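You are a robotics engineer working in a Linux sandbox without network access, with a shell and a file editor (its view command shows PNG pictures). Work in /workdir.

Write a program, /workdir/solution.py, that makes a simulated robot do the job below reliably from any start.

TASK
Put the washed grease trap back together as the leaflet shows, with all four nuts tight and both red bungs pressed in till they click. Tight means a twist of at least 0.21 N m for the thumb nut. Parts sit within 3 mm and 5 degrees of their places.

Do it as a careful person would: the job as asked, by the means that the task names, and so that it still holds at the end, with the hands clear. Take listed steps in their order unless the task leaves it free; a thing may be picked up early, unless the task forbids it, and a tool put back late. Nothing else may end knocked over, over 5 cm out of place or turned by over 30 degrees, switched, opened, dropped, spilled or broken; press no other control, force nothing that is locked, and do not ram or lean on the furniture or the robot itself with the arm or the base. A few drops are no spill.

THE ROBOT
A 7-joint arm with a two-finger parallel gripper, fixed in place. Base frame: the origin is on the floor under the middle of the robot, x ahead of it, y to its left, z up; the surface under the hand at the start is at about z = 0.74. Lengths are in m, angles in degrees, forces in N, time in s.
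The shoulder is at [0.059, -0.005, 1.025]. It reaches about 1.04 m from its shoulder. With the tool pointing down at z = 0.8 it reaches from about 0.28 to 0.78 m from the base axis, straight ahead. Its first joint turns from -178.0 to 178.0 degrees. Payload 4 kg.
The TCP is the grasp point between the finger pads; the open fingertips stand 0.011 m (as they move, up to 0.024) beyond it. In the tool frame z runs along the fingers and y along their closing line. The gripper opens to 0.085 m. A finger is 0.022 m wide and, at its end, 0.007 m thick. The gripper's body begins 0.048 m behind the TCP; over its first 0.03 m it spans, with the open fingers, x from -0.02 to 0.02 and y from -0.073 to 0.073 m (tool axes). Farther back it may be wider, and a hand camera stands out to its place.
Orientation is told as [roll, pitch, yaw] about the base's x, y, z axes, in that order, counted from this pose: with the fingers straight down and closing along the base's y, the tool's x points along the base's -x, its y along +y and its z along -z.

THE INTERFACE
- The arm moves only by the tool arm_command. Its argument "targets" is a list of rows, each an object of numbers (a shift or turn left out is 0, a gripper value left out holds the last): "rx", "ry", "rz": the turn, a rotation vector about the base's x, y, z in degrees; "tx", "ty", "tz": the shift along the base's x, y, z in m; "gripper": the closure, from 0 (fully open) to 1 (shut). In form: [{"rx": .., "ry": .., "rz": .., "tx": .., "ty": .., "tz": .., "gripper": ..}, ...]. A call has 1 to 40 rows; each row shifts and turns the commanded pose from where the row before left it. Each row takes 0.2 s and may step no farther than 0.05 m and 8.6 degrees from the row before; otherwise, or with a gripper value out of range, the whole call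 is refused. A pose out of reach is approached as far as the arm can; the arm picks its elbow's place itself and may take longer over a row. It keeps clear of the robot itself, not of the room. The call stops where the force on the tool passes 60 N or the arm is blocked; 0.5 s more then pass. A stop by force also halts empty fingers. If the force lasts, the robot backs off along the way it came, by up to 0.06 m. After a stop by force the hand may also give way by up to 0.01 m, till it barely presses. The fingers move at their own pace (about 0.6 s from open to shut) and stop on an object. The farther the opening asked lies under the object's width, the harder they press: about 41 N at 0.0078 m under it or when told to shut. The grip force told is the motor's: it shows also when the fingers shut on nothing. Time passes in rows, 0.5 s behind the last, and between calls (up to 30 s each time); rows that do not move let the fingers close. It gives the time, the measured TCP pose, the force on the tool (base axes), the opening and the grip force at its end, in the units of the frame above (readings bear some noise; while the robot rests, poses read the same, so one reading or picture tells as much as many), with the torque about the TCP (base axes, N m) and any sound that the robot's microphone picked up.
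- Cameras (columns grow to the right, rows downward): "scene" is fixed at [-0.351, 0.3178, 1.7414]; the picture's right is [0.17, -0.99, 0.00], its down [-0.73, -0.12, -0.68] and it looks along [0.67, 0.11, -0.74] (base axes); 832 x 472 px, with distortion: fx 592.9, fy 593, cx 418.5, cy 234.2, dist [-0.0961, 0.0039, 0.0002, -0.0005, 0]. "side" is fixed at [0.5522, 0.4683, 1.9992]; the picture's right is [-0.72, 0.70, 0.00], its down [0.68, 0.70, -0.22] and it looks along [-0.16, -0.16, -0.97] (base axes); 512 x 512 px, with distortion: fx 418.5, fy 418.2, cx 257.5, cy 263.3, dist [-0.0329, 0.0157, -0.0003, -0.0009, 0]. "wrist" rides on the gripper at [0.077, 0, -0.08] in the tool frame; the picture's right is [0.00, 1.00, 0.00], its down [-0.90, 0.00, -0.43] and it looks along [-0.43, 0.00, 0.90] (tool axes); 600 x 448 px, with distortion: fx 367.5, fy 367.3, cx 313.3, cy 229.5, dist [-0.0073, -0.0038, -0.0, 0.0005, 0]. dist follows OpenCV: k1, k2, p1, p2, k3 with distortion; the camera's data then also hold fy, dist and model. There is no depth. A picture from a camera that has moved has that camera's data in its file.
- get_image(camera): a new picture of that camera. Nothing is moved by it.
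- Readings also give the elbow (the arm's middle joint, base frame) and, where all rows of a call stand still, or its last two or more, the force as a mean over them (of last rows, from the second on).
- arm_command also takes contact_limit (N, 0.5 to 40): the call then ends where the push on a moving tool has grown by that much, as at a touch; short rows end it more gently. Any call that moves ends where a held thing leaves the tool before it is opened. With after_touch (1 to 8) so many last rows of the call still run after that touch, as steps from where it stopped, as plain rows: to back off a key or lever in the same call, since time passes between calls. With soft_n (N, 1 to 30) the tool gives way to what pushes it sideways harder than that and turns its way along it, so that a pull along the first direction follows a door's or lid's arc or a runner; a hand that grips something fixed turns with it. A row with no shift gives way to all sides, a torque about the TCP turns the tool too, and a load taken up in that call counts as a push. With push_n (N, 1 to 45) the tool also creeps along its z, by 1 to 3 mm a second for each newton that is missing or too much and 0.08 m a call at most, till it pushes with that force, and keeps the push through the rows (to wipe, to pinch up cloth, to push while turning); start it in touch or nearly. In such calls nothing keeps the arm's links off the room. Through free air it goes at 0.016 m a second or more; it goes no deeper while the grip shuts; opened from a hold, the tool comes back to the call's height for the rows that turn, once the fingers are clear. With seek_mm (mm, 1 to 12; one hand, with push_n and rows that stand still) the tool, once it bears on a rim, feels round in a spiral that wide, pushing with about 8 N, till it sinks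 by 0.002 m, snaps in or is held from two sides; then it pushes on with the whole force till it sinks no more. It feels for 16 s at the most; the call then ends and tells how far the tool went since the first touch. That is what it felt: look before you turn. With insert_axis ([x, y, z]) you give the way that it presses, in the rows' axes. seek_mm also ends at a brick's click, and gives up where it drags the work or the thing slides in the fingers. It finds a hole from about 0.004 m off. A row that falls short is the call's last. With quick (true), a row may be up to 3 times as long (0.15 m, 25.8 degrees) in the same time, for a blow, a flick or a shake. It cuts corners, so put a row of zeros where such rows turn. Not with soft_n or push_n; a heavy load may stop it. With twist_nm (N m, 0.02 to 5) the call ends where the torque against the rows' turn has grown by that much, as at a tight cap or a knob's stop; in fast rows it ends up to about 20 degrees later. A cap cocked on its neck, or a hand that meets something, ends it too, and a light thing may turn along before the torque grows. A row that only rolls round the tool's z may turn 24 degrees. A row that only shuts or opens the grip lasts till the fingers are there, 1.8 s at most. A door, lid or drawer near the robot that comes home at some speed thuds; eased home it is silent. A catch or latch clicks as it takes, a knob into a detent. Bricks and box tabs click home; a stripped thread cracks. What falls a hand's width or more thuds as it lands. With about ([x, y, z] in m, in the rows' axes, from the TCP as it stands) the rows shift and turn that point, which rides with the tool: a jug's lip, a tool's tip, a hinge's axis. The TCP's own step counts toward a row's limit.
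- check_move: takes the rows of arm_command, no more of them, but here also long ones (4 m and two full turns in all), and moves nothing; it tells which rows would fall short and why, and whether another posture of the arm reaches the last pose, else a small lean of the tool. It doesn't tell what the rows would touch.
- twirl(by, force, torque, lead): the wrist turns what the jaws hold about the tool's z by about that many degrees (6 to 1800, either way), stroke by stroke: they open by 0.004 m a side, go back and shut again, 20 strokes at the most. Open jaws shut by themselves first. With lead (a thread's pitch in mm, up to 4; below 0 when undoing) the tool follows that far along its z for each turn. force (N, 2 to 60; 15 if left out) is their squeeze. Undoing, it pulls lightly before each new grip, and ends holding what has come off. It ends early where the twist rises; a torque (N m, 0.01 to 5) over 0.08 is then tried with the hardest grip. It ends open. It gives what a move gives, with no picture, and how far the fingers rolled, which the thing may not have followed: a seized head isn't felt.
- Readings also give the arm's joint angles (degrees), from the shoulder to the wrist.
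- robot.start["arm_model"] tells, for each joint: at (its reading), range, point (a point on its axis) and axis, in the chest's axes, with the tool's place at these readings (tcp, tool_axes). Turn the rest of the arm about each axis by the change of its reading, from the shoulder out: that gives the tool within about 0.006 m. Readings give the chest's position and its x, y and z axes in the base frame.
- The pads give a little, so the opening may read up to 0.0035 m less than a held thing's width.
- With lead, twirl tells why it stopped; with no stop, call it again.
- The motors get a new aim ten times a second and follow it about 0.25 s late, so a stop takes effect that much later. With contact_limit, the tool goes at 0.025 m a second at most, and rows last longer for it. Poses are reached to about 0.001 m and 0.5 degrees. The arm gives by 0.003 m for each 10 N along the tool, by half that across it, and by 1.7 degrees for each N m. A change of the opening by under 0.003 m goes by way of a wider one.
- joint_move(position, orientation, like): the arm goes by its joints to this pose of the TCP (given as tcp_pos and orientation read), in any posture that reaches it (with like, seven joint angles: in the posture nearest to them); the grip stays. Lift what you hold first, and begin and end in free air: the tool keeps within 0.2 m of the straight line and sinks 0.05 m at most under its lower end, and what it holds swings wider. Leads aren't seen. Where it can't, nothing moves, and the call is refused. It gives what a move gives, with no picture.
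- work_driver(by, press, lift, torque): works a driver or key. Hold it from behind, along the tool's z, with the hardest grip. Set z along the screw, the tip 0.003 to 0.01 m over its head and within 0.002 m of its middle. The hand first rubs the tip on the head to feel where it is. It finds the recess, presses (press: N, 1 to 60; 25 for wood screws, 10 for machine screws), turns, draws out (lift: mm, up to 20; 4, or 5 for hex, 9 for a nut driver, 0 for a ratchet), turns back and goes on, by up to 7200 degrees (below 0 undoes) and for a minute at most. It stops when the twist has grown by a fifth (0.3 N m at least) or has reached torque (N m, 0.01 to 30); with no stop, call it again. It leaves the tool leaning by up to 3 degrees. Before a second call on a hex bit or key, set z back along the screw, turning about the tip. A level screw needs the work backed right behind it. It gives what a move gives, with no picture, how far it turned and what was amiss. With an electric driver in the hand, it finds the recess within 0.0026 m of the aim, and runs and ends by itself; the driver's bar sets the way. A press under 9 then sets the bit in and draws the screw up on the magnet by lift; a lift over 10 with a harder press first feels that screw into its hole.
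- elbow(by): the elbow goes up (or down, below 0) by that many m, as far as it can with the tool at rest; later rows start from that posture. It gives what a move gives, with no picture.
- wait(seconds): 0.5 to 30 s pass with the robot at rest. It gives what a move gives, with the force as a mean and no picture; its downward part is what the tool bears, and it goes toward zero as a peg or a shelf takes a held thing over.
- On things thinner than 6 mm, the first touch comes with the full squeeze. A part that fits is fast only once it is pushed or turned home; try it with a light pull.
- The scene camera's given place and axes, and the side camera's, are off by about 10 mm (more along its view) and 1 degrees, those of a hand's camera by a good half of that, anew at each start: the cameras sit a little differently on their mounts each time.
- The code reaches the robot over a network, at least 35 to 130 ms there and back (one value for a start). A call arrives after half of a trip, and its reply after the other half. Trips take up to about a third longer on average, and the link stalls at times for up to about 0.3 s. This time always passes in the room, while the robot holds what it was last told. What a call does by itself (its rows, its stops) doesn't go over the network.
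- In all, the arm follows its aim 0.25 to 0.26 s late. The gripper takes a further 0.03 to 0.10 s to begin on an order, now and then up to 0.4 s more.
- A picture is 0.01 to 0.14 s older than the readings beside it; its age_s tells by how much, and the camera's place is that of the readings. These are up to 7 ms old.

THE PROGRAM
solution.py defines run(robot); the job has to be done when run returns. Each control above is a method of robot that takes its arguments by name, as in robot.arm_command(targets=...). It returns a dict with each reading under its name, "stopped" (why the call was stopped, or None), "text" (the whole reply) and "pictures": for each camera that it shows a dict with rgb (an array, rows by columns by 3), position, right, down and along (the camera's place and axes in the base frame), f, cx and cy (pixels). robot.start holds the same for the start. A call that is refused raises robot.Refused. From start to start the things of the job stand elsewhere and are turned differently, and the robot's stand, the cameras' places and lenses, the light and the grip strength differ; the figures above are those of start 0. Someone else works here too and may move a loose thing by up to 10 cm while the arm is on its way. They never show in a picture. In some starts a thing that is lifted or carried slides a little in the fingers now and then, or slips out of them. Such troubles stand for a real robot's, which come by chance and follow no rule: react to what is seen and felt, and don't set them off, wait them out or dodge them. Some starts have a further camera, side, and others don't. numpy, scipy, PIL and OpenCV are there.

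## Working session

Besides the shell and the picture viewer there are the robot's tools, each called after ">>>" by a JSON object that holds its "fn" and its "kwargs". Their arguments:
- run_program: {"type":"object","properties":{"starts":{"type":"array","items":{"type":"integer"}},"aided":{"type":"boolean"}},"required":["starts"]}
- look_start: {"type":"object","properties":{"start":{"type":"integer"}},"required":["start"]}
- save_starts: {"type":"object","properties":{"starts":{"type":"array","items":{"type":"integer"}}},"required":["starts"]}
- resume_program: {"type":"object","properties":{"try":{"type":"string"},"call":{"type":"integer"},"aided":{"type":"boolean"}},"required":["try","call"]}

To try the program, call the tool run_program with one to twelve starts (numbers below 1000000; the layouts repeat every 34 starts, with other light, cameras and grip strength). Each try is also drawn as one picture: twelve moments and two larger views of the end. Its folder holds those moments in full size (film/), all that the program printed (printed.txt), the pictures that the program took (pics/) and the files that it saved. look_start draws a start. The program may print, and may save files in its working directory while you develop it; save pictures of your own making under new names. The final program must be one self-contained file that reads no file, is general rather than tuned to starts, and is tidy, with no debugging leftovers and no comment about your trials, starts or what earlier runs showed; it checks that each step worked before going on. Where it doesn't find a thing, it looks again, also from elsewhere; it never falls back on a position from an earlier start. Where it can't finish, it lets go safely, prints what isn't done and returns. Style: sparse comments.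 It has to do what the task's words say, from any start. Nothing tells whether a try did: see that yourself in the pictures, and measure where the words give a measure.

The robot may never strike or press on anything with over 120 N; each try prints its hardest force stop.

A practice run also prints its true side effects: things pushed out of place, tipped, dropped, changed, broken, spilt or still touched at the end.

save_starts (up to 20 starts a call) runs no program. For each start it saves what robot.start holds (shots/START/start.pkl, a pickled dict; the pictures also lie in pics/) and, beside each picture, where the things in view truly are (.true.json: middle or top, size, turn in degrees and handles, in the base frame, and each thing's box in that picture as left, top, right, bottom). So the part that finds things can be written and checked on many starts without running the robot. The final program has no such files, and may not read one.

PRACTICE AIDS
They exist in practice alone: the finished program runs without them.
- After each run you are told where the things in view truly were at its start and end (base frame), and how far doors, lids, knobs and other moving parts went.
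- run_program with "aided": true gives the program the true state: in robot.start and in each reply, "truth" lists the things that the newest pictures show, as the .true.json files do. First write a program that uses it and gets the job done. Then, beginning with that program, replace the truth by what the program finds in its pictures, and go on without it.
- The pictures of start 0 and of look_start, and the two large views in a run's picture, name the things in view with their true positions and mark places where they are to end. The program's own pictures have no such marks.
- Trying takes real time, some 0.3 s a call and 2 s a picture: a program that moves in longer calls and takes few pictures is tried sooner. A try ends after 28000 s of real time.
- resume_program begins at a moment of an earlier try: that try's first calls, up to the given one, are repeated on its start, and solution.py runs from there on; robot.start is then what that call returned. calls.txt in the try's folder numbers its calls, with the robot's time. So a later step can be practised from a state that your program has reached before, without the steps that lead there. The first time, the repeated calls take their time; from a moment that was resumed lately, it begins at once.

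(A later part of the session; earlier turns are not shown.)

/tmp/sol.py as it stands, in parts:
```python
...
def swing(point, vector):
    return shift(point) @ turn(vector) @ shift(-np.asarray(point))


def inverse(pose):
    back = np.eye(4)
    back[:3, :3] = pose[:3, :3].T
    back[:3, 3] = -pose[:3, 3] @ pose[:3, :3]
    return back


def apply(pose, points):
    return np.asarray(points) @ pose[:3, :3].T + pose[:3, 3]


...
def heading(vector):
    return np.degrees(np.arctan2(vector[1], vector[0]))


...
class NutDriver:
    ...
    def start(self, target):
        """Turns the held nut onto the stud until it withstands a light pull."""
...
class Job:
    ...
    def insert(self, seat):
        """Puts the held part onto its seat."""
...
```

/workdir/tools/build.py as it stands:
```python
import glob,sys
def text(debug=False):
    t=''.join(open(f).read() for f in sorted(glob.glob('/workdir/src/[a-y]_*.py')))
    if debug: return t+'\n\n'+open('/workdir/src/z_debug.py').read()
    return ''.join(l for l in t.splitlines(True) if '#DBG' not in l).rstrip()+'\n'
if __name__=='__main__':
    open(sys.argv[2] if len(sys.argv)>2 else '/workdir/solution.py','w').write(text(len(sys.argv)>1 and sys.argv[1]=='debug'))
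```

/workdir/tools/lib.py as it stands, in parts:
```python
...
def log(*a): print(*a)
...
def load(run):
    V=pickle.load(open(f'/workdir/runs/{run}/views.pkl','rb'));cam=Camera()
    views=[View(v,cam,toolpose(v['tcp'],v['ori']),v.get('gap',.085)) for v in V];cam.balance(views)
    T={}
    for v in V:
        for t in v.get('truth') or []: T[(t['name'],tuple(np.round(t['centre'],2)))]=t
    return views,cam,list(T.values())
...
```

```bash
cd /workdir; sed -n 261,490p src/f_hand.py
```

```text
        self.scene.travel(raised(pose, 0.03), 0.0)
        if not arm.settle(raised(pose, 4 * MM)) and arm.feel(raised(pose, -5 * MM), 2.5):
            arm.follow([], rest=3, push_n=4)
            arm.follow([shift(step) @ arm.aim], step=3 * MM, push_n=4)
        self.back_off(0.06)

    def pick(self, plan):
        """Takes a thing; false if it turns out not to be where it was."""
        arm, scene, thing, grasp, opening = self.arm, self.scene, plan.thing, plan.grasp, plan.opening
        thing.pose, width = plan.pose, plan.seat.hold.width
        scene.travel(drawn_back(thing.pose @ grasp, 0.06), opening)
        views = []
        for height in (0.03, 0, 0):
            views.append(scene.look())
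            seen = scene.refine(thing, views)
            if not seen or norm(seen.middle - thing.middle) > 5 * MM:
                return self.back_off(0.07)
            thing.pose = seen.pose
            if height and thing.shape in SQUAT:
                scene.track_trays(views, (14, 8, 4))
                if clearance([thing.pose @ grasp], hand_balls(opening), scene.trays())[0] < 0:
                    return self.back_off(0.07)
            goal = drawn_back(thing.pose @ grasp, height)
            if norm(goal[:3, 3] - arm.pose[:3, 3]) > 0.7 * MM and arm.feel(goal, 4, 2):
                if arm.pose[2, 3] > goal[2, 3] + 1.5 * MM:
                    return self.back_off(0.07)
        arm.set_gap(max(0.0, width - SQUEEZE))
        if abs(arm.gap - width) > 2.5 * MM:
            arm.set_gap(opening)
            return self.back_off(0.07)
        scene.loose.remove(thing)
        self.shape, self.hold = thing.shape, plan.seat.hold
        self.carry(self.squeezed(thing, inverse(grasp)))
        self.origin, self.trace = self.held(), traced(self.held(), scene.look())
        log("grip", arm.gap / MM, arm.reading["grip_force"], len(self.trace.edges), self.held())  #DBG
        if arm.feel(raised(arm.aim, 0.012), 9, 0) or (thing.shape in SQUAT and arm.bears(2.2)):
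            arm.follow([self.tool_for(self.origin.pose)])
            raise Stuck("it is stuck")
        arm.follow([raised(arm.aim, 0.04)], step=0.015)
        return True

    def carry(self, grip):
        arm, balls, self.grip = self.arm, self.shape.balls, grip
        arm.load, arm.foot = np.c_[apply(grip, balls[:, :3]), balls[:, 3]], grip[:3, 3]
        arm.least_gap = (self.hold.width + arm.asked_gap) / 2

    def squeezed(self, thing, planned):
        """The part's pose in the hand, once the pads have centred and squared it."""
        pinch = Z * self.hold.band[1]
        drift = apply(inverse(self.arm.pose) @ thing.pose, pinch) - apply(planned, pinch)
        rock = turn_between(planned, inverse(self.arm.pose) @ thing.pose)
        return shift(drift * (1, 0, 1)) @ swing(apply(planned, pinch), rock * Y) @ planned

    def back_off(self, height):
        self.arm.follow([(raised if self.shape else drawn_back)(self.arm.aim, height)], step=0.02, rest=2)
        return False

    def held(self):
        return Thing(self.shape, self.arm.pose @ self.grip)

    def tool_for(self, target, height=0.0):
        return raised(target, height) @ inverse(self.grip)

    def height_over(self, target):
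        return self.held().place[2] - target[2, 3]

    def rises(self, target):
        """How high each point of the held part is over its place."""
        return apply(self.held().pose - target, self.shape.balls[:, :3])[:, 2]

    def check_grip(self, *guesses):
        """Follows the part if it has slid between the pads or swung on its handle; returns the view."""
        view, held, hangs = self.scene.look(), self.held(), self.shape in (BASKET, LID)
        pinch, across = apply(view.tool, Z * (0.006 if hangs else 0.014)), view.tool[:3, 1]
        along = unit(np.cross(across, Z))
        up = np.cross(along, across)
        moves = freedom(pinch, (0.4, 0.3, 2), (1.2 if hangs else 0.3, 1, 0.3), np.c_[along, across, up])

        def tried(pose, size=1.0):
            return fit(Thing(self.trace, pose), [view], moves * size, (), (5, 3))

        best, score = _, still = tried(held.pose, np.array([0.3, 1, 0.06, 0.25 if hangs else 1, 0.1, 1]))
        slides = grid((0, 2, -2, 4, 6, 8, 11, 14, 17, 20), (0, -4, 4, -9, 9), (0, -4, 4, -8, 8) if hangs else [0])
        slid = [shift(-up * drop * MM) @ swing(pinch, across * rock + along * roll) @ held.pose
                for drop, rock, roll in slides]
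        for seen, worth in map(tried, slid + [pose for pose in guesses if norm(pose[:3, 3] - held.place) < 0.024]):
            worth -= 3 * norm(seen.place - held.place)
            if worth > max(score + 0.01, still + 0.13, 0.3):
                best, score = seen, worth
        log("in hand", (best.place - held.place) / MM, slant(best.pose), still, score, held)  #DBG
        if score > still:
            self.carry(inverse(view.tool) @ best.pose)
            log("SLID", self.held())  #DBG
        return view

    def bring(self, seat):
        """Carries the held part over its seat; returns the pose that it is to end in."""
        scene = self.scene
        for _ in range(3):
            poses, cost = self.placing_costs(seat, inverse(self.grip))
            if not np.isfinite(cost.min()):
                raise Failed("it cannot be put in place the way it is held")
            cost += [norm(turn_between(self.arm.aim, pose)) / 200 for pose in poses]
            over = raised(poses[cost.argmin()], seat.hover)
            scene.travel(self.aside(over) if seat.mark else over)
            view = self.check_grip()
            if seat.base is not scene.tank or self.shape is LID or scene.track_tank([view], [self.held()]):
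                break
            log("TANK LOST")  #DBG
            scene.find_tank_again()
        if seat.mark:
            self.aim_at_mark(seat, view)
        return seat.targets[cost.argmin()]

    def aside(self, pose):
        """A pose near by from which the camera sees past the held part to what is under it."""
        back, balls = unit(pose[:3, 0] * (-1, -1, 0)), np.vstack([hand_balls(self.arm.gap), self.arm.load])
        poses = [self.arm.drawn_in(shift((back * away + Z * rise) * MM) @ pose)
                 for rise, away in itertools.product((12, 25, 40), (35, 27, 19))]
        return poses[clearance(poses, balls, self.scene.things(), 5 * MM).argmax()]

    def aim_at_mark(self, seat, view):
        mark = Thing(seat.mark, seat.pose @ shift(-Z * (seat.mark.height if seat.mark is COLLAR else seat.local[2, 3])))
        seen, score = fit(mark, [view], freedom(mark.place, (0.8, 0.8, 0)), [self.held()], (7, 4, 3))
        log("mark", (seen.place - mark.place) / MM, score)  #DBG
        if score > 0.4:
            seat.local = inverse(seat.base.pose) @ shift(seen.place - mark.place) @ seat.pose

    def lower(self, target, seat, near):
        """Lets the part down until it bears, feeling about where it catches; returns the target as it was found."""
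        arm = self.arm
        for gate, floor in zip(seat.gates, [*(seat.gates[1:] + 7 * MM), -3 * MM]):
            if self.height_over(target) > gate + 3 * MM:
                arm.settle(self.tool_for(target, gate + 3 * MM))
            trials = iter(nudges_for(seat) @ target)
            for limit in (4, 8, 8, 8, 9):
                if not arm.feel(self.tool_for(target, floor), limit):
                    break
                if self.height_over(target) > near:
                    across = arm.pose[:3, 1]
                    self.check_grip(*(swing(target[:3, 3], across * rock) @ target for rock in range(-9, 10, 3)))
                if self.height_over(target) <= near:
                    return target
                log("caught at", self.height_over(target) / MM, self.rises(target).max() / MM, arm.force, self.held())  #DBG
                if not seat.mark and self.rises(target).max() > gate - 8 * MM:
                    target = self.peck(target, trials)
                elif self.height_over(target) > gate - 5 * MM and limit > 4:
                    target = self.seek(target)
        return target

    def seek(self, target):
        arm = self.arm
        arm.follow([], rest=3, push_n=8, seek_mm=4, insert_axis=[0, 0, -1])
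        arm.aim = raised(arm.aim, -2 * MM * (not arm.reading["stopped"]))
        arm.follow([raised(arm.aim, 2 * MM)])
        arm.relax()
        log("seek", (self.held().place - target[:3, 3]) / MM, arm.force, self.held())  #DBG
        arm.aim = arm.pose
        return shift((self.held().place - target[:3, 3]) * (1, 1, 0)) @ target

    def peck(self, target, trials):
        """Tries other targets until the part sinks; the lid stays cocked, so that its low end keeps its studs."""
        arm, rock = self.arm, turn_between(target, self.held().pose) * (1, 1, 0)
        cocked = swing(target[:3, 3], rock * (self.shape is LID))
        rises = self.rises(cocked @ target)
        height, lift = rises.max(), np.ptp(rises) + 3 * MM
        for trial in trials:
            arm.follow([raised(arm.aim, lift), self.tool_for(cocked @ trial, height + 3 * MM)], rest=2)
            arm.settle(self.tool_for(cocked @ trial, height + 2 * MM))
            arm.feel(self.tool_for(cocked @ trial, height - 4 * MM), 5)
            if self.height_over(target) < height - 2.5 * MM:
                log("pecked in", (trial[:3, 3] - target[:3, 3]) / MM, turn_between(target, trial))  #DBG
                return trial
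            lift = 3 * MM
        raise Failed("it does not go in")

    def release(self):
        self.dropped, self.shape = self.held(), None
        self.arm.unload()
        self.arm.set_gap(self.hold.width + LET_GO)
        return self.dropped

    def set_down(self, seat):
        self.arm.feel(self.tool_for(self.bring(seat), -0.01), 3)
        return self.release()

    def put_back(self):
        """Returns the held part to where it was taken from, or at least onto whatever is under it."""
        target = self.origin.pose
        try:
            if norm(self.held().place - self.origin.place) > 0.02:
                self.back_off(max(0.0, min(0.13, TABLE + 0.15 - self.held().bottom)))
                self.scene.travel(self.tool_for(target, 0.05))
                self.check_grip()
            self.lower(target, Seat(self.shape, self.origin, 0, 0, 0, [14]), 6 * MM)
        except Slipped:
            pass
        except Failed:
            self.arm.least_gap = -1.0
            self.arm.feel(raised(self.arm.aim, TABLE - self.held().bottom), 3)

    def free_spots(self, thing):
        """Clear spots on the table or the small tray where a part can be stood, each facing away from the robot."""
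        scene, others = self.scene, self.scene.things(thing)
        cells = apply(scene.bench.pose, grid(np.arange(0.08, 0.5, 0.02), np.arange(-0.5, 0.51, 0.02), [0.01]))
        low = np.min([other.distance(cells, TABLE + 6 * MM) for other in others], axis=0) - max(0.016, thing.shape.extent / 2)
        high = np.min([other.distance(cells + Z * 0.06, TABLE + 0.03) for other in others], axis=0)
        away = cells - self.arm.shoulder
        cost = np.abs(norm(away[:, :2]) - 0.48) - 2 * np.minimum(high, 0.14) - 4 * np.minimum(low, 0.03)
        for tray in scene.trays():
            if tray.shape is not TRAYS[-1]:
                low[tray.distance(cells - Z * 8 * MM) < 0] = 0
        spots = []
        for index in np.argsort(cost):
            if low[index] > 0.01 and len(spots) < 3 and all(norm(cells[index] - spot.place) > 0.1 for spot in spots):
                spots.append(Thing(BENCH, stand(*cells[index, :2], scene.floor_under(cells[index]), heading(away[index]))))
        return spots


def turning_room(cost, index):
    """Degrees that the hand can turn clockwise from one of evenly spaced yaws."""
    clear = np.roll(cost, -index - 1)[::-1] < 25
    return (np.argmin(np.r_[clear, False]) - 1) * 360 / len(cost)
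```

```bash
cd /workdir; cat src/g_job.py src/z_debug.py src/a_core.py
```

```text
# ---------------------------------------------------------------- the thumb nuts

PITCH = 1.25 * MM
SNUG, TIGHT, UTMOST = 0.18, 0.21, 0.38
FREE_RUN = 1800


class NutDriver:
    """Runs one nut down its stud in strokes about the stud's axis, leaning where the arm is short."""

    def __init__(self, hand, seat):
        self.hand, self.arm, self.seat = hand, hand.arm, seat
        self.place = self.stance = None

    def turned(self, angle, sink=0.0, step=8.2):
        count = int(abs(angle) / step) + 1
        return [raised(swing(self.place, -Z * angle * t) @ self.arm.aim, -sink * t) for t in np.arange(1, count + 1) / count]

    def room(self):
        poses = np.array([swing(self.place, -Z * angle) @ self.arm.aim for angle in range(10, 271, 10)])
        clear = np.isfinite(self.arm.strain(poses)) & (clearance(poses, hand_balls(0.036), self.hand.scene.things()) > MM)
        return 10 * int(np.argmin(np.r_[clear, False]))

    def start(self, target):
        """Turns the held nut onto the stud until it withstands a light pull."""
        arm, hand = self.arm, self.hand
        for nudge in nudges_for(self.seat)[:7]:
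            trial = nudge @ target
            if self.place is not None:
                hand.back_off(0.012)
                hand.check_grip()
                hand.scene.travel(hand.tool_for(trial, 0.02))
            arm.settle(hand.tool_for(trial, 10 * MM))
            if not arm.feel(hand.tool_for(trial, 2 * MM), 3):
                raise Failed("it missed the stud")
            self.place = hand.held().place
            angle = min(self.room(), 150)
            log("nut touch", (self.place - trial[:3, 3]) / MM, angle, hand.held())  #DBG
            arm.follow([raised(arm.aim, -1.7 * MM)], rest=1)
            arm.follow(self.turned(angle, PITCH * angle / 360), rest=1, twist_nm=0.25)
            self.place, height = hand.held().place, arm.pose[2, 3]
            arm.follow([raised(arm.aim, height + 2.5 * MM - arm.aim[2, 3])], rest=2)
            log("pull", arm.force, (arm.pose[2, 3] - height) / MM, hand.held())  #DBG
            if arm.pose[2, 3] < height + MM:
                arm.follow([raised(arm.aim, -2.5 * MM)])
                return
        raise Failed("it does not take the thread")

    def centre(self):
        nut, scene = Thing(NUT, shift(self.place)), self.hand.scene
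        seen, score = fit(nut, [scene.look()], freedom(self.place, (2, 2, 0)), (), (8, 4, 3))
        log("centre", (seen.place - self.place) / MM, score, seen)  #DBG
        if score > 0.45:
            self.place = seen.place

    def best_stance(self):
        """The grasp, about the nut's foot, from which the longest stroke can be made."""
        options = []
        for tilt in TILTS:
            poses, cost = self.hand.placing_costs(self.seat, HOLDS[NUT].grasp(tilt, MM))
            options.append((cost.min() + 0.15 * abs(tilt), shift(-self.seat.pose[:3, 3]) @ poses[cost.argmin()]))
        return min(options, key=first)[1]

    def stroke(self, angle, squeeze, twist, step=8.2):
        """Grips, turns, opens and goes back; returns whether the twist was reached, and the angle turned."""
        arm, width = self.arm, HOLDS[NUT].width
        arm.set_gap(width - squeeze)
        if abs(arm.gap - width) > 2 * MM:
            raise Failed("it came off the stud")
        begin, left = arm.aim, max(0.0, self.place[2] - self.seat.pose[2, 3])
        stop = arm.follow(self.turned(angle, min(left, PITCH * angle / 360), step), twist_nm=twist)
        if stop:
            angle = (10 - turn_between(begin, arm.pose)[2]) % 360 - 10
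        log("stroke", twist, angle, bool(stop), arm.force, arm.gap / MM, left / MM, Thing(NUT, shift(self.place)))  #DBG
        self.place = self.place - Z * min(left, PITCH * angle / 360)
        astray = norm(arm.force[:2]) > 4
        arm.set_gap(0.038)
        arm.follow([*self.turned(-angle)[:-1], shift(self.place) @ self.stance], rest=2)
        if astray:
            self.centre()
            arm.settle(shift(self.place) @ self.stance)
        return "torque" in (stop or ""), angle

    def tighten(self, length):
        """Pulls the nut up to a safe twist or as far as the pads hold; true if it then withstands the twist asked."""
        left = 720
        while left > 0:
            resisted, _ = self.stroke(length, SQUEEZE, UTMOST, 6.1)
            left -= 360 if resisted else length
        return any(self.stroke(length, SQUEEZE, TIGHT + 0.01)[0] for _ in range(720 // length))

    def run_down(self, place):
        """Spins the nut down with a light grip, then pulls it tight; returns the twist that it has withstood."""
        self.place, self.stance = place, self.best_stance()
        self.hand.back_off(0.025)
        self.hand.scene.travel(raised(shift(self.place) @ self.stance, 0.025), 0.038)
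        self.centre()
        self.arm.settle(shift(self.place) @ self.stance)
        length, total, resisted, twist = max(30, self.room() // 30 * 30), 0, False, 0.0
        while total < 1.7 * FREE_RUN:
            firm = resisted or total + length / 2 > FREE_RUN
            resisted, angle = self.stroke(length, *((SQUEEZE, SNUG) if firm else (3.5 * MM, 0.14)))
            total += max(angle, 30)
            if firm and resisted:
                if self.tighten(length):
                    log("NOTE tight", self.arm.reading["grip_force"], total)  #DBG
                    return TIGHT
                total, twist = total + 400, SNUG
        return twist


# ---------------------------------------------------------------- the job

PATIENCE = 4000
PRESS = 40


def leaflet_steps(tank):
    over_rim = RIM - 7
    steps = [Seat(STANDPIPE, tank, SOCKETS["standpipe"], 0, 7, [over_rim, 18]),
             Seat(CARTRIDGE, tank, SOCKETS["cartridge"], 0, 7, [over_rim, 18]),
             Seat(BELL, tank, SOCKETS["standpipe"], 0, 39, [RIM - 39, 34])]
    steps += [Seat(shape, tank, SLOTS[shape.colour], 0, 7, [over_rim, 93]) for shape in (ORANGE, BLUE, BLACK)]
    steps += [Seat(BASKET, tank, -89.5, 0, 7, [over_rim]), Seat(LID, tank, 0, 0, RIM, [20])]
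    steps += [Seat(COLLAR, tank, x, y, RIM + 3, [17], STUD) for x, y in STUDS]
    steps += [Seat(NUT, tank, x, y, RIM + 12, [8], COLLAR) for x, y in STUDS[[0, 3, 1, 2]]]
    return steps + [Seat(BUNG, tank, x, 0, RIM + 1.4, [7], PORT) for x in PORTS]


class Job:
    def __init__(self, robot):
        self.arm = Arm(robot)
        self.scene = Scene(self.arm)
        self.hand = Hand(self.scene)
        self.steps, self.slack_nuts = [], 0

    def fetch(self, seat):
        """Gets a part for the seat into the hand, first moving it into the open or upright where that is needed."""
        scene, hand, drags = self.scene, self.hand, 0
        for _ in range(10):
            if self.arm.reading["t"] > PATIENCE:
                raise Failed("it is taking too long")
            if not scene.parts(seat.shape) and not scene.search(seat.shape, scene.table_cells(), 6):
                raise Failed("it is nowhere to be seen")
            plan = hand.plan(scene.parts(seat.shape), seat, drags)
            thing = plan.thing
            describe(plan, seat)  #DBG
            if plan.drag is not None:
                hand.drag(plan.grasp, plan.drag)
                drags += 1
            elif hand.pick(plan):
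                if plan.seat is seat:
                    return
                thing, hand.dropped = hand.set_down(plan.seat), None
                hand.back_off(0.06)
            else:
                hand.misses.append(plan.pose @ plan.grasp)
            scene.find_again(thing)
        raise Failed("it could not be picked up")

    def clicked(self):
        return "snap" in self.arm.heard or "click" in self.arm.heard

    def press_bung(self, seat):
        """Presses straight down on the bung with the shut fingers, in its middle and then all round, until it clicks."""
        arm, hand = self.arm, self.hand
        head = apply(seat.pose, Z * BUNG.height)
        for offset in (0 * X, *apply(turn(Z * heading(arm.shoulder - head)), circle(3) * 8 * MM)):
            pose = None if self.clicked() else hand.fingertip_pose(head + offset, self.scene.things())
            if pose is None:
                continue
            hand.back_off(0.04)
            self.scene.travel(raised(pose, 0.025), 0.0)
            arm.settle(raised(pose, 0.01))
            arm.feel(raised(pose, -5 * MM), 3)
            touch = arm.aim
            for _ in range(14):
                if self.clicked() or arm.force[2] > PRESS:
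                    break
                arm.follow([shift(arm.force * (1, 1, 0) / SIDE_STIFFNESS - Z * 3.5 * MM) @ arm.aim], rest=1)
            log("pressed", arm.heard, (arm.pose[:3, 3] - pose[:3, 3]) / MM, arm.force)  #DBG
            arm.follow([raised(touch, 5 * MM)])
        return self.clicked()

    def insert(self, seat):
        """Puts the held part onto its seat."""
        hand = self.hand
        target = hand.bring(seat)
        self.arm.heard = ""
        if seat.shape is NUT:
            NutDriver(hand, seat).start(target)
            return
        near = 6 * MM if seat.shape is BUNG else HOME
        target = hand.lower(target, seat, near)
        log("seated", hand.height_over(target) / MM, self.arm.force, hand.held())  #DBG
        if hand.height_over(target) > near and hand.rises(target).max() > seat.gates[-1] - 4 * MM:
            raise Failed("it does not go in")

    def fit_part(self, seat):
        """Fetches a part, seats it, lets it go and makes it fast; true if it was felt to be home."""
        fast = False
        try:
            self.fetch(seat)
            self.insert(seat)
        except Stuck:
            if norm(seat.miss(self.hand.origin)[:2]) > 5 * MM:
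                raise
            fast = True
        part = self.hand.release()
        if seat.shape is NUT:
            twist = NutDriver(self.hand, seat).run_down(part.place)
            self.slack_nuts += twist == SNUG
            return twist > 0
        if seat.shape is BUNG:
            return self.press_bung(seat) or fast
        return abs(seat.miss(part)[2]) < HOME

    def attempt(self, seat):
        """One go at fitting a part; returns what went wrong, or None."""
        scene, hand = self.scene, self.hand
        hand.dropped = None
        try:
            felt, fault = self.fit_part(seat), "it is not home"
        except Failed as failure:
            log("NOTE fault", str(failure), hand.shape and hand.held())  #DBG
            felt, fault = False, str(failure)
            if hand.shape and not isinstance(failure, Slipped):
                hand.put_back()
            if hand.shape:
                hand.release()
        if not hand.dropped:
            return fault
        hand.back_off(max(0.07, min(seat.hover, 0.97 - self.arm.pose[2, 3])))
        if norm(seat.miss(hand.dropped)[:2]) < 0.02:
            views = [scene.look()]
            if seat.shape is not LID:
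                scene.track_tank(views, [Thing(seat.shape, seat.pose)])
            thing = Thing(seat.shape, seat.pose)
            if (felt or seat.shape not in (NUT, BUNG)) and scene.confirm(thing, views, 1 if felt else 2):
                scene.mounted.append(thing)
                return None
            log("NOT CONFIRMED")  #DBG
        scene.find_again(hand.dropped, seat.perches)
        for thing in scene.loose:
            if felt and thing.shape is seat.shape and norm(seat.miss(thing)) < 3 * MM and slant(thing.pose) < 4:
                scene.loose.remove(thing)
                scene.mounted.append(thing)
                return None
        return fault

    def mount(self, seat):
        log("=====", seat.shape.name)  #DBG
        idle = 0
        for _ in range(6):
            fault = self.attempt(seat)
            if not fault:
                return
            if not self.hand.dropped:
                idle += 1
                if idle > 1:
                    break
                for thing in self.scene.parts(seat.shape)[:1]:
                    self.scene.find_again(thing)
        raise Failed(f"{seat.shape.name}: {fault}")

    def assemble(self):
        self.scene.survey()
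        self.steps = leaflet_steps(self.scene.tank)
        while self.steps:
            snapshot(self)  #DBG
            self.mount(self.steps[0])
            self.steps.pop(0)

    def withdraw(self):
        arm = self.arm
        with contextlib.suppress(Failed):
            self.scene.travel(arm.drawn_in(raised(arm.aim, max(0.0, TABLE + 0.3 - arm.aim[2, 3]))))


def run(robot):
    job = Job(robot)
    try:
        job.assemble()
        print("The grease trap is back together.")
        if job.slack_nuts:
            print(f"Not proven tight: {job.slack_nuts} of the nuts, on which the pads slipped under {TIGHT} N m.")
    except Failed as failure:
        left = [seat.shape.name for seat in job.steps] or ["all parts"]
        print(f"Not done ({failure}). Still to fit: {', '.join(left)}.")
    job.withdraw()
# ================= debug layer
import pickle, time, traceback, base64
class D: robot=None; job=None; calls=0; views=[]; truth=[]; t=0; snaps=[]; pic=None; f=None; hist=[]
RESUME=None
def _true(th):
    c=[t for t in D.truth if th.shape.name.split()[0] in t['name'].split()]
    if not c: return '<?>'
    t=min(c,key=lambda t:norm(th.middle-t['centre']));e=(th.middle-t['centre'])*1000
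    return '<err %.1f %.1f %.1f t%d>'%(*e,t['tilt']) if norm(e)<60 else '<far>'
def _fmt(a):
    if isinstance(a,Thing): return _true(a)
    if isinstance(a,(float,np.floating)): return '%.3g'%a if abs(a)>=.1 else '%.3f'%a
    if isinstance(a,(list,tuple,np.ndarray)): return '['+' '.join(_fmt(x) for x in a)+']'
    return str(a)
def log(*a): print('%d v%d %.0fs'%(D.calls,len(D.views)-1,D.t),*map(_fmt,a))
def describe(p,seat):
    t=p.thing
    if p.drag is not None: return log('NOTE chosen DRAG',p.cost,p.drag/MM,t.middle,slant(t.pose))
    w=p.pose@p.grasp
    log(('' if p.seat is seat else 'NOTE via %s '%p.seat.angle)+'chosen',p.cost,'tilt',int(round(np.degrees(np.arcsin(-w[2,0])))),p.grasp[:3,3]/MM,p.opening/MM,t.middle,slant(t.pose))
def trace(arm,rows,limits):
    r=arm.reading;heard=''.join(l for l in r['text'].splitlines() if 'heard' in l)
    D.f.write('%d %.1f n%d %s p%s miss%s %s F%s T%s g%.1f/%.0f j%s %s %s\n'%(D.calls,r['t'],len(rows),limits or '',r['tcp_pos'],np.round((arm.pose[:3,3]-arm.aim[:3,3])*1000,1),np.round(turn_between(arm.aim,arm.pose),1),arm.force,r['torque'],arm.gap*1000,r['grip_force'],np.round(r['joint angles']).astype(int),heard,r['stopped'] or ''))
    s=r['stopped'] or ''.join(l for l in r['text'].splitlines() if 'out of reach' in l)[44:]
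    if heard or (s and 'changed by as much' not in s and 'torque grew' not in s): log('!!',heard,s[:150],arm.force,arm.gap*1000)
def _dump(L): return [(t.shape.name,TRAYS.index(t.shape) if t.shape in TRAYS else 0,t.pose) for t in L if t]
def _load(L):
    S={s.name:s for s in (*PARTS,TANK,LEAFLET,BENCH)}
    return [Thing(TRAYS[i] if n=='tray' else S[n],p) for n,i,p in L]
def keep(arm,view):
    h=D.job.hand
    D.views.append(dict({k:v for k,v in D.pic.items() if k!='rgb'},call=D.calls,tool=view.tool,gap=view.gap,things=_dump(D.job.scene.things()),truth=D.truth,held=h.shape and (h.shape.name,h.grip)))
def snapshot(job):
    s=job.scene
    D.snaps.append(dict(call=D.calls,tank=s.tank.pose,fixtures=_dump(s.fixtures),loose=_dump(s.loose),mounted=_dump(s.mounted),left=len(job.steps),offset=job.arm.camera.offset,white=job.arm.camera.white,aim=job.arm.aim,asked=job.arm.asked_gap,model=D.robot.start['arm_model']))
class Spy:
    def __init__(s,r): s.r=r;s.start=dict(r.start);s.Refused=r.Refused
    def __getattr__(s,n):
        def f(**k):
            r=getattr(s.r,n)(**k);D.calls+=1;D.t=r.get('t',D.t)
            if r.get('truth'): D.truth=r['truth'];D.hist.append((D.calls,D.t,r.get('tcp_pos'),r.get('orientation'),r.get('finger_gap'),r['truth']))
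            if n=='get_image': D.pic=r['pictures'][k['camera']]
            return r
        return f
_init=Job.__init__
def _spy_init(self,robot): D.job=self;_init(self,robot)
Job.__init__=_spy_init
_run=run
def run(robot):
    D.robot=Spy(robot);D.f=open('trace.txt','w');t0=time.time()
    try:
        if RESUME:
            r=D.robot.wait(seconds=.5);st=D.st=min(pickle.loads(base64.b64decode(RESUME)),key=lambda s:norm(s['aim'][:3,3]-r['tcp_pos']));D.calls=st['call']+1;D.robot.start=dict(r,arm_model=st['model'])
            def survey(s):
                a=s.arm;a.camera.offset,a.camera.white,a.aim,a.asked_gap=st['offset'],st['white'],st['aim'],st['asked']
                s.tank=Thing(TANK,st['tank']);s.fixtures,s.loose,s.mounted=(_load(st[k]) for k in ('fixtures','loose','mounted'));s.bench=s.fixtures[0];s.look()
            Scene.survey=survey;steps=leaflet_steps
            globals()['leaflet_steps']=lambda tank:steps(tank)[-st['left']:][:st.get('count',99)]
        _run(D.robot)
    except Exception: log('EXC',traceback.format_exc())
    D.f.close();c=D.job.arm.camera
    pickle.dump(dict(views=D.views,snaps=D.snaps,offset=c.offset,white=c.white,hist=D.hist),open('log.pkl','wb'))
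    print('.'*2600);log('END left',len(D.job.steps or []),'real',time.time()-t0,'cpu',time.process_time())
"""Reassembles the grease trap in the leaflet's order, guided by the hand camera and by touch."""
import collections
import contextlib
import copy
import functools
import itertools
import operator

import cv2
import numpy as np
from scipy.spatial.transform import Rotation

MM = 0.001
X, Y, Z = np.eye(3)
TABLE = 0.74
FINGERS_DOWN = np.diag([-1.0, 1.0, -1.0, 1.0])
first, second = operator.itemgetter(0), operator.itemgetter(1)


class Failed(Exception):
    """A step did not work out."""


class Slipped(Failed):
    """The held part has left the fingers."""


class Stuck(Failed):
    """The held part withstands a light pull."""


# ---------------------------------------------------------------- poses (4 x 4, metres, degrees)

def shift(offset):
    pose = np.eye(4)
    pose[:3, 3] = offset
    return pose


def turn(vector):
    pose = np.eye(4)
    pose[:3, :3] = cv2.Rodrigues(np.radians(np.asarray(vector, float)))[0]
    return pose


def stand(x, y, z, yaw=0.0):
    return shift((x, y, z)) @ turn(Z * yaw)


def raised(pose, height):
    return shift(Z * height) @ pose


def swing(point, vector):
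    return shift(point) @ turn(vector) @ shift(-np.asarray(point))


def inverse(pose):
    back = np.eye(4)
    back[:3, :3] = pose[:3, :3].T
    back[:3, 3] = -pose[:3, 3] @ pose[:3, :3]
    return back


def apply(pose, points):
    return np.asarray(points) @ pose[:3, :3].T + pose[:3, 3]


def turn_between(a, b):
    return Rotation.from_matrix(b[:3, :3] @ a[:3, :3].T).as_rotvec(degrees=True)


def heading(vector):
    return np.degrees(np.arctan2(vector[1], vector[0]))


def slant(pose):
    return np.degrees(np.arccos(np.clip(pose[2, 2], -1, 1)))


def wrap(angle, period=360):
    return (angle + period / 2) % period - period / 2


def norm(vectors):
    return np.sqrt(np.einsum("...i,...i", vectors, vectors))


def unit(vectors):
    return vectors / (norm(vectors)[..., None] + 1e-12)


def tool_axes(yaw, tilt=0.0, roll=0.0):
    """Tool orientation whose camera looks toward yaw; a negative tilt raises the camera."""
    return turn(Z * yaw) @ turn(X * roll) @ turn(-Y * tilt) @ FINGERS_DOWN
```

```bash
cd /workdir; cat tools/t.sh tools/ev.sh; grep -n "blocked" runs/028_start4/trace.txt | head -5 | cut -c1-330; grep -n "blocked\|passed" runs/028_start12/trace.txt | head -5 | cut -c1-330; grep -n "BENCH" src/b_shapes.py | cut -c1-260; python3 -c "
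import pickle
s=pickle.load(open('shots/4/start.pkl','rb'));print(s['arm_model']['range'])"
```

```text
#!/bin/bash
awk -v a=$2 -v b=$3 '$1>=a&&$1<=b' /workdir/runs/${1/_/_start}/trace.txt | sed -E "s/'contact_limit'/c/; s/ +/ /g; s/stopped in row/ROW/; s/: the force on the tool changed.*/ touch/; s/, /,/g" | cut -c1-${4:-215}
#!/bin/bash
for d in /workdir/runs/$1_start${2:-*}; do echo "=== $(basename $d)"; grep -E "${3:-SLID|SLIPPED|find again|NOT CONF|!!|LOST|pecked|seek|Failed|Error|pressed|NOTE}" $d/printed.txt | grep -v -E 'sank and bears|^  ' | sed 's/; the commanded pose is now the measured one//' | cut -c1-130; done
143:236 515.3 n4 {'contact_limit': 4} p[0.5608, -0.0564, 0.7983] miss[-15.    9.6  31.7] [-5.3 -6.2  0.4] F[0.3 0.2 0.7] T[0.0, -0.04, 0.0] g41.5/0 j[ -51   54  -42  101    0   30 -103]  stopped in row 1: the arm was blocked (forearm on something outside); the commanded pose is now the measured one
148:244 536.4 n3 {'contact_limit': 4} p[0.5617, -0.0541, 0.8039] miss[-14.3  11.8   7.1] [-0.7 -0.6  0.6] F[-1.51  0.19  0.7 ] T[0.02, -0.01, 0.02] g41.7/0 j[ -55   56  -50  102   14   30 -114]  stopped in row 3: the arm was blocked (forearm on something outside); the commanded pose is now the measured one
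154:255 557.4 n4 {'contact_limit': 4} p[0.5709, -0.0646, 0.7974] miss[-2.5  3.8 30.1] [-2.9 -3.9  0.7] F[-0.2  0.6 -0.3] T[0.03, 0.0, 0.02] g41.5/0 j[-58  60 -47 100  -4  31 -93]  stopped in row 1: the arm was blocked (forearm on something outside); the commanded pose is now the measured one
155:256 558.4 n6  p[0.5667, -0.0603, 0.8064] miss[ -9.    7.7 -61. ] [0.5 0.9 0.4] F[0.  1.  0.6] T[-0.03, 0.03, -0.02] g41.5/0 j[-58  59 -47 100  -5  32 -94]  stopped in row 3: the arm was blocked (forearm on something outside); the commanded pose is now the measured one
160:266 579.1 n4 {'contact_limit': 4} p[0.5599, -0.056, 0.7931] miss[-15.   10.9  24. ] [-2.6 -3.1  0.1] F[-0.2 -0.1  0.4] T[-0.01, 0.01, -0.01] g41.8/0 j[-49  52 -36 101 -10  31 -94]  stopped in row 2: the arm was blocked (forearm on something outside); the commanded pose is now the measured one
116:189 356.1 n4 {'contact_limit': 4} p[0.6146, 0.0481, 0.7718] miss[-2.2 -6.7 -2.1] [-6.7 -6.1 -0.8] F[-0.3  0.8 -0.5] T[0.02, -0.01, 0.02] g72.9/0 j[-57  79 -56 107 -35   8 -71]  stopped in row 2: the arm was blocked (upper arm on something outside); the commanded pose is now the measured one
118:192 358.3 n1 {'contact_limit': 9} p[0.6123, 0.0512, 0.7735] miss[ -2.3   3.1 -10.3] [0.5 0.3 0. ] F[ 0.3  0.5 -1.2] T[0.02, 0.02, -0.01] g56.1/38 j[-57  79 -56 107 -35   8 -72]  stopped in row 1: the arm was blocked (upper arm on something outside); the commanded pose is now the measured one
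122:196 362.4 n7  p[0.6155, 0.0474, 0.7717] miss[-16.5  17.5 -87.1] [ 0.7  0.5 -0.2] F[ 0.4  0.7 -0.6] T[0.0, -0.03, -0.03] g60.0/0 j[-57  79 -56 106 -35   9 -71]  stopped in row 2: the arm was blocked (upper arm on something outside); the commanded pose is now the measured one
123:198 364.6 n15  p[0.6144, 0.0455, 0.7684] miss[ -37.8  -63.9 -158.3] [ 73.1 -40.8 -26.5] F[0.1 0.1 0.7] T[0.03, 0.03, -0.04] g84.6/0 j[-57  79 -55 107 -41   8 -66]  stopped in row 2: the arm was blocked (upper arm on something outside); the commanded pose is now the measured one
124:199 365.4 n13  p[0.6136, 0.0459, 0.7682] miss[  -0.8    0.4 -381.8] [0.2 0.1 0.2] F[-1.2 -0.2  0.5] T[0.02, -0.01, 0.0] g84.6/0 j[-57  79 -55 107 -41   8 -66]  stopped in row 2: the arm was blocked (upper arm on something outside); the commanded pose is now the measured one
277:BENCH, LEAFLET, FINGERTIPS = bench_shape(), leaflet_shape(), fingertips_shape()
[[-175.0, 175.0], [-126.0, 126.0], [-175.0, 175.0], [2.0, 145.0], [-175.0, 175.0], [-117.0, 117.0], [-175.0, 175.0]]
```

```bash
cd /workdir; cat tools/smoke.py tools/offcase.py tools/exp_drop.py; sed -n 1,60p tools/lib.py
```

```text
# usage: smoke.py RUN_start snapindex "code"  : runs code paths against a fake robot that replays the nearest stored picture
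import sys,pickle,glob,time;sys.path.insert(0,'/workdir/tools')
import build
exec(compile(build.text(True),'sol','exec'))
open('/tmp/sol.py','w').write(build.text(True))
d='/workdir/runs/'+sys.argv[1].replace('_','_start');L=pickle.load(open(d+'/log.pkl','rb'));M=L['views'];st=L['snaps'][int(sys.argv[2])]
F=sorted(glob.glob(d+'/pics/*_wrist.png'),key=lambda f:int(f.split('/')[-1].split('_')[0]))[-len(M):]
class Fake:
    class Refused(Exception): pass
    def __init__(s): s.T=st['aim'].copy();s.g=.085;s.t=0;s.start=dict(s.rd(),arm_model=st['model'])
    def rd(s):
        return {'t':s.t,'tcp_pos':s.T[:3,3].tolist(),'orientation':Rotation.from_matrix((s.T@FINGERS_DOWN)[:3,:3]).as_euler('xyz',degrees=True).tolist(),'wrist_force':[0,0,0],'torque':[0,0,0],'finger_gap':s.g,'grip_force':0,'joint angles':[0]*6+[float(D.job.arm.posture(s.T)[2]) if D.job and hasattr(D.job,'arm') else 0],'chest position':[0,0,1.025],'stopped':None,'text':''}
    def arm_command(s,targets,**k):
        assert 1<=len(targets)<=40
        for r in targets:
            s.T=shift([r.get(a,0) for a in('tx','ty','tz')])@swing(s.T[:3,3],np.array([r.get(a,0.) for a in('rx','ry','rz')]))@s.T;s.t+=.2
            if 'gripper' in r: s.g=.085*(1-r['gripper'])
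        return s.rd()
    def wait(s,seconds): return s.rd()
    def elbow(s,by): return s.rd()
    def get_image(s,camera):
        i=min(range(len(M)),key=lambda i:norm(M[i]['tool'][:3,3]-s.T[:3,3])+norm(turn_between(M[i]['tool'],s.T))/900)
        return {'pictures':{'wrist':dict(M[i],rgb=cv2.imread(F[i])[...,::-1])}}
D.robot=Spy(Fake());D.f=open('/dev/null','w');job=Job(D.robot);scene=s=job.scene;hand=job.hand;a=job.arm
a.camera.offset,a.camera.white=st['offset'],st['white']
s.tank=Thing(TANK,st['tank']);s.fixtures,s.loose,s.mounted=(_load(st[k]) for k in ('fixtures','loose','mounted'));s.bench=s.fixtures[0];a.facing=heading(s.bench.pose[:,0]);s.look()
job.steps=steps=leaflet_steps(s.tank);t0=time.time()
try: exec(sys.argv[3])
except Failed as f: print('Failed',f)
print('time',time.time()-t0)
# usage: offcase.py RUN_start:snap:SHAPE ... plans the next move for that shape in a logged scene
import sys,pickle,time;sys.path.insert(0,'/workdir/tools')
import build
exec(compile(build.text(True),'sol','exec'))
for a in sys.argv[1:]:
    r,k,n=a.split(':');st=pickle.load(open('/workdir/runs/%s/log.pkl'%r.replace('_','_start'),'rb'))['snaps'][int(k)]
    class R: start={'arm_model':st['model'],'chest position':[0,0,1.025],'tcp_pos':[.4,.3,1.1],'orientation':[0,0,180],'finger_gap':.085,'wrist_force':[0,0,0],'joint angles':[0]*7}
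    job=Job(R);s=job.scene;s.tank=Thing(TANK,st['tank']);s.fixtures,s.loose,s.mounted=(_load(st[k]) for k in ('fixtures','loose','mounted'));s.bench=s.fixtures[0];job.arm.facing=heading(s.bench.pose[:,0])
    sh=globals()[n];seat=next(x for x in leaflet_steps(s.tank) if x.shape is sh);t=time.time();print(a,end=' ')
    try: describe(job.hand.plan(s.parts(sh),seat),seat)
    except Failed as f: print(f)
    print('   t',round(time.time()-t))
_bring = Hand.bring
def _drop_bring(self, seat):
    if seat.base is self.scene.tank and self.shape in D.todo:
        D.todo.remove(self.shape); rng = D.rng; arm = self.arm
        poses, cost = self.placing_costs(seat, inverse(self.grip))
        path = self.scene.route(arm.leaned(raised(poses[cost.argmin()], seat.hover)), arm.gap)
        if path:
            arm.follow(path[:rng.integers(0, max(1, int(len(path) * 0.5)))], rest=1)
        tilted = swing(self.held().middle, apply(turn(Z * rng.uniform(0, 360)), X) * rng.uniform(0, 9)) @ arm.aim
        if np.isfinite(arm.strain(tilted)) and clearance([tilted], np.vstack([hand_balls(0.06), arm.load]), self.scene.things())[0] > 0.008:
            arm.follow([tilted], rest=1)
        arm.least_gap = -1.0
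        log('NOTE DROP', self.shape.name, self.held().middle, slant(self.held().pose))
        arm.set_gap(self.hold.width + 12 * MM)
        raise Slipped('dropped on purpose')
    return _bring(self, seat)
Hand.bring = _drop_bring
def _assemble(self):
    self.scene.survey()
    D.rng = np.random.default_rng(int(abs(self.scene.tank.place[0]) * 1e6))
    D.todo = [STANDPIPE, CARTRIDGE, BELL, COLLAR, NUT, BUNG]
    steps = leaflet_steps(self.scene.tank)
    self.steps = [steps[i] for i in (0, 1, 2, 7, 8, 12, 16, 17)]
    while self.steps:
        snapshot(self)
        try:
            self.mount(self.steps[0])
        except Failed as failure:
            log('NOTE FAILED', str(failure))
            skip = {STANDPIPE: BELL, COLLAR: NUT}.get(self.steps[0].shape)
            self.steps = [s for s in self.steps if s.shape is not skip]
            if self.steps[0].shape is LID: return
        except Exception:
            log('NOTE EXC', traceback.format_exc())
            if self.hand.shape: self.hand.put_back(); self.hand.release()
        self.steps.pop(0)
Job.assemble = _assemble
import sys,pickle,time,glob
sys.path.insert(0,'/workdir/tools')
from mont import mont
for _f in sorted(glob.glob('/workdir/src/[a-y]_*.py')): exec(compile(open(_f).read(),_f,'exec'))
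def log(*a): print(*a)
np.set_printoptions(precision=3,suppress=True,linewidth=170)
STARTS=(0,2,4,5,8,11,13,18,22,24,26,29)
def toolpose(p,o):
    T=shift(p);T[:3,:3]=Rotation.from_euler('xyz',o,degrees=True).as_matrix();return T@FINGERS_DOWN
def load(run):
    V=pickle.load(open(f'/workdir/runs/{run}/views.pkl','rb'));cam=Camera()
    views=[View(v,cam,toolpose(v['tcp'],v['ori']),v.get('gap',.085)) for v in V];cam.balance(views)
    T={}
    for v in V:
        for t in v.get('truth') or []: T[(t['name'],tuple(np.round(t['centre'],2)))]=t
    return views,cam,list(T.values())
def draw(view,things,z=1,crop=None,others=None):
    im=view.rgb[...,::-1].astype(np.uint8).copy(); im[view.free==0]//=2; im[view.free==0,0]+=60
    lo=np.zeros(2,int)
    if crop is not None:
        u=view.pixels(view.outline(things[0])[0]);c=(u.min(0)+u.max(0))/2;h=(u.max(0)-u.min(0)).max()/2+15
        lo=np.clip(c-h,0,(560,400)).astype(int);hi=np.clip(c+h,lo+30,view.size).astype(int);im=im[lo[1]:hi[1],lo[0]:hi[0]];z=crop/max(hi-lo)
    im=cv2.resize(im,None,fx=z,fy=z,interpolation=cv2.INTER_CUBIC)
    for t in things:
        if not len(t.shape.edges): continue
        ok=view.visible_edges(t,[o for o in (things if others is None else others) if o is not t])
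        for q in view.pixels(view.outline(t)[0])[ok]: cv2.circle(im,tuple(np.round(((q-lo+.5)*z-.5)*16).astype(int)),14,(255,0,255),-1,cv2.LINE_AA,4)
    return im
def he(cam): return np.r_[cam.offset[:3,3]*1000,turn_between(np.eye(4),cam.offset)]
ALL={s.name:s for s in (TANK,LID,BASKET,ORANGE,BLUE,BLACK,BELL,CARTRIDGE,STANDPIPE,BUNG,NUT,COLLAR,LEAFLET,BENCH)}
def shape_of(t):
    return next(s for n,s in ALL.items() if n.split()[0] in t['name'].split())
def true_thing(t):
    sh=shape_of(t);return Thing(sh,stand(*t['centre'][:2],t['foot_top_z'][0] if not t['tilt'] else t['centre'][2]-sh.height/2,t['yaw']))
def undump(L): return [Thing(TRAYS[i] if n=='tray' else ALL[n],p) for n,i,p in L]
class Run:
    def __init__(s,name):
        s.dir=glob.glob(f'/workdir/runs/{name}*')[0] if '_' not in name else f'/workdir/runs/{name}'
        s.L=pickle.load(open(s.dir+'/log.pkl','rb'));s.cam=Camera();s.cam.offset,s.cam.white=s.L['offset'],s.L['white'];s.M=s.L['views']
        s.files=sorted(glob.glob(s.dir+'/pics/*_wrist.png'),key=lambda f:int(f.split('/')[-1].split('_')[0]))[-len(s.M):]
    def view(s,i):
        m=s.M[i];rgb=cv2.imread(s.files[i])[...,::-1]
        return View(dict(m,rgb=rgb),s.cam,m['tool'],m['gap'])
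    def things(s,i): return undump(s.M[i]['things'])
    def held(s,i):
        h=s.M[i]['held'];return [Thing(ALL[h[0]],s.M[i]['tool']@h[1])] if h else []
```

```bash
cd /workdir; grep -n -A14 "def bench_shape" src/b_shapes.py; tools/t.sh 028_12 176 199 | cut -c1-190; cat > /tmp/geo.py <<'E'
import sys;sys.path.insert(0,'/workdir/tools')
from lib import *
def fk(m,j):
    T=np.eye(4);P=[]
    for i in range(7):
        P.append(apply(T,m['point'][i]))
        T=T@swing(m['point'][i],np.array(m['axis'][i])*(j[i]-m['at'][i]))
    return np.array(P+[apply(T,m['tcp'])])+[0,0,1.025]
for r,j in (('028_start4',[-51,54,-42,101,0,30,-103]),('028_start12',[-57,79,-56,107,-35,8,-71])):
    st=pickle.load(open(f'/workdir/runs/{r}/log.pkl','rb'))['snaps'][0]
    B=st['fixtures'][0][2];P=fk(st['model'],j);print(r,B[:3,3],heading(B[:,0]));print(P);print(apply(inverse(B),P));print('tank',apply(inverse(B),st['tank'][:3,3]),heading(st['tank'][:,0]))
    for n,i,p in st['loose']: 
        if n in('lid','basket') or 'baffle' in n: print(n,apply(inverse(B),p[:3,3]))
E
python3 /tmp/geo.py
```

```text
233:def bench_shape():
234-    """The table, from the middle of its front edge, with the wall at its right."""
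235-    shape = Shape("bench", 0, 360)
236-    shape.line((0, -600, 0), (0, 600, 0), step=15)
237-    for y in (-600, 600):
238-        shape.line((0, y, 0), (450, y, 0), step=15)
239-    shape.block(400, 600, -40, 0, x=400)
240-    shape.block(1000, 100, -700, 1500, x=400, y=-700)
241-    return shape
242-
243-
244-def leaflet_shape():
245-    """The board with its printed grid, x running up from its foot."""
246-    shape = Shape("leaflet")
247-    for x in LEAFLET_RULES:
176 328.2 n8 p[0.651,0.1142,0.9246] miss[ 0.2 0.1 -0.9] [-0.1 0.1 -0.2] F[0.08 0.13 0.37] T[0.04,0.02,0.02] g85.1/0 j[ 24 65 25 26 -3 108 -130] 
178 332.4 n17 p[0.5305,0.0948,0.8918] miss[-2.1 0.9 -1. ] [0.1 0.1 0.1] F[-0.04 0.16 -0.16] T[0.01,0.01,-0.02] g85.1/0 j[ 71 37 49 125 63 14 -123] 
181 341.3 n13 p[0.6151,0.0724,0.9076] miss[0. 0.9 0.1] [-0.1 0.1 0.2] F[0.25 0.14 0.41] T[0.02,0.04,-0.01] g85.1/0 j[ 10 41 -1 73 6 67 -102] 
183 350.1 n14 p[0.6195,0.0521,0.8359] miss[1.4 0.6 1.1] [ 0. -0. -0.] F[ 0.01 0.13 -0.3 ] T[-0.02,0.02,0.02] g72.9/0 j[-58 72 -62 113 -33 -1 -71] 
185 352.4 n4 {c: 4} p[0.6199,0.0511,0.8048] miss[-0.1 -0.8 0.5] [-0.3 0. 0.2] F[-0.05 -0.15 0.09] T[-0.02,0.01,-0.04] g72.9/0 j[-57 75 -58 109 -34 5 -71] 
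187 354.7 n4 {c: 4} p[0.6182,0.0515,0.7788] miss[ 2.3 -4.3 4.5] [-0.7 -0.5 -0.4] F[ 0.23 0.03 -0.27] T[0.0,0.0,0.02] g72.9/0 j[-57 79 -58 108 -33 3 -69] 
189 356.1 n4 {c: 4} p[0.6146,0.0481,0.7718] miss[-2.2 -6.7 -2.1] [-6.7 -6.1 -0.8] F[-0.3 0.8 -0.5] T[0.02,-0.01,0.02] g72.9/0 j[-57 79 -56 107 -35 8 -71] ROW 2: the arm was blocked (upper ar
190 357.1 n1 p[0.6145,0.0483,0.7718] miss[-0.1 0.2 0. ] [-0.1 -0.2 0.1] F[-0.03 -0.27 0.7 ] T[0.02,0.0,0.0] g56.1/38 j[-57 79 -56 107 -34 8 -71] 
192 358.3 n1 {c: 9} p[0.6123,0.0512,0.7735] miss[ -2.3 3.1 -10.3] [0.5 0.3 0. ] F[ 0.3 0.5 -1.2] T[0.02,0.02,-0.01] g56.1/38 j[-57 79 -56 107 -35 8 -72] ROW 1: the arm was blocked (upper arm
193 359.1 n1 p[0.6154,0.0486,0.7731] miss[0.9 0.3 1.3] [ 0.1 -0.2 0.1] F[-0.5 0.1 -0.4] T[0.01,0.01,0.0] g56.1/38 j[-57 79 -56 107 -35 8 -71] 
194 360.1 n2 {c: 4} p[0.6159,0.0474,0.7725] miss[ 1.4 -0.9 3.7] [-0.2 -0.4 0.1] F[-0.2 0.1 -0.5] T[-0.02,0.03,-0.02] g56.1/38 j[-57 79 -56 107 -34 8 -71] 
195 361.4 n1 p[0.6159,0.0467,0.7712] miss[ 1.4 -1.6 2.4] [-0.1 -0. -0.1] F[0.31 0.15 0.07] T[0.01,-0.01,-0.02] g60.0/0 j[-57 79 -56 106 -35 8 -71] 
196 362.4 n7 p[0.6155,0.0474,0.7717] miss[-16.5 17.5 -87.1] [ 0.7 0.5 -0.2] F[ 0.4 0.7 -0.6] T[0.0,-0.03,-0.03] g60.0/0 j[-57 79 -56 106 -35 9 -71] ROW 2: the arm was blocked (upper arm on s
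198 364.6 n15 p[0.6144,0.0455,0.7684] miss[ -37.8 -63.9 -158.3] [ 73.1 -40.8 -26.5] F[0.1 0.1 0.7] T[0.03,0.03,-0.04] g84.6/0 j[-57 79 -55 107 -41 8 -66] ROW 2: the arm was blocked (upper ar
199 365.4 n13 p[0.6136,0.0459,0.7682] miss[ -0.8 0.4 -381.8] [0.2 0.1 0.2] F[-1.2 -0.2 0.5] T[0.02,-0.01,0.0] g84.6/0 j[-57 79 -55 107 -41 8 -66] ROW 2: the arm was blocked (upper arm on som
028_start4 [0.173 0.248 0.74 ] 44.912531201349246
[[ 0.06   0.     0.897]
 [ 0.056 -0.003  1.025]
 [ 0.158 -0.14   1.149]
 [ 0.267 -0.267  1.276]
 [ 0.412 -0.22   1.133]
 [ 0.484 -0.199  1.058]
 [ 0.529 -0.12   0.918]
 [ 0.566 -0.052  0.799]]
[[-0.255 -0.096  0.157]
 [-0.261 -0.095  0.285]
 [-0.285 -0.264  0.409]
 [-0.297 -0.431  0.536]
 [-0.162 -0.5    0.393]
 [-0.096 -0.536  0.318]
 [-0.008 -0.511  0.178]
 [ 0.066 -0.49   0.059]]
tank [ 0.365 -0.019  0.001] 71.80255092687202
lid [0.299 0.346 0.016]
basket [ 0.159 -0.288  0.005]
orange baffle [ 0.337 -0.285  0.006]
blue baffle [ 0.243 -0.285  0.005]
black baffle [ 0.29  -0.285  0.005]
028_start12 [0.208 0.355 0.74 ] 45.06045348070924
[[ 0.06   0.     0.897]
 [ 0.055 -0.003  1.025]
 [ 0.163 -0.18   1.065]
 [ 0.278 -0.35   1.111]
 [ 0.398 -0.225  0.995]
 [ 0.457 -0.163  0.933]
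 [ 0.542 -0.047  0.848]
 [ 0.614  0.052  0.775]]
[[-0.355 -0.146  0.157]
 [-0.36  -0.145  0.285]
 [-0.41  -0.346  0.325]
 [-0.449 -0.547  0.371]
 [-0.276 -0.544  0.255]
 [-0.19  -0.542  0.193]
 [-0.048 -0.52   0.108]
 [ 0.073 -0.501  0.035]]
tank [0.304 0.014 0.001] -47.03127698394465
lid [0.26  0.441 0.016]
basket [ 0.159 -0.289  0.005]
orange baffle [ 0.337 -0.287  0.005]
blue baffle [ 0.243 -0.286  0.005]
black baffle [ 0.29  -0.287  0.005]
```

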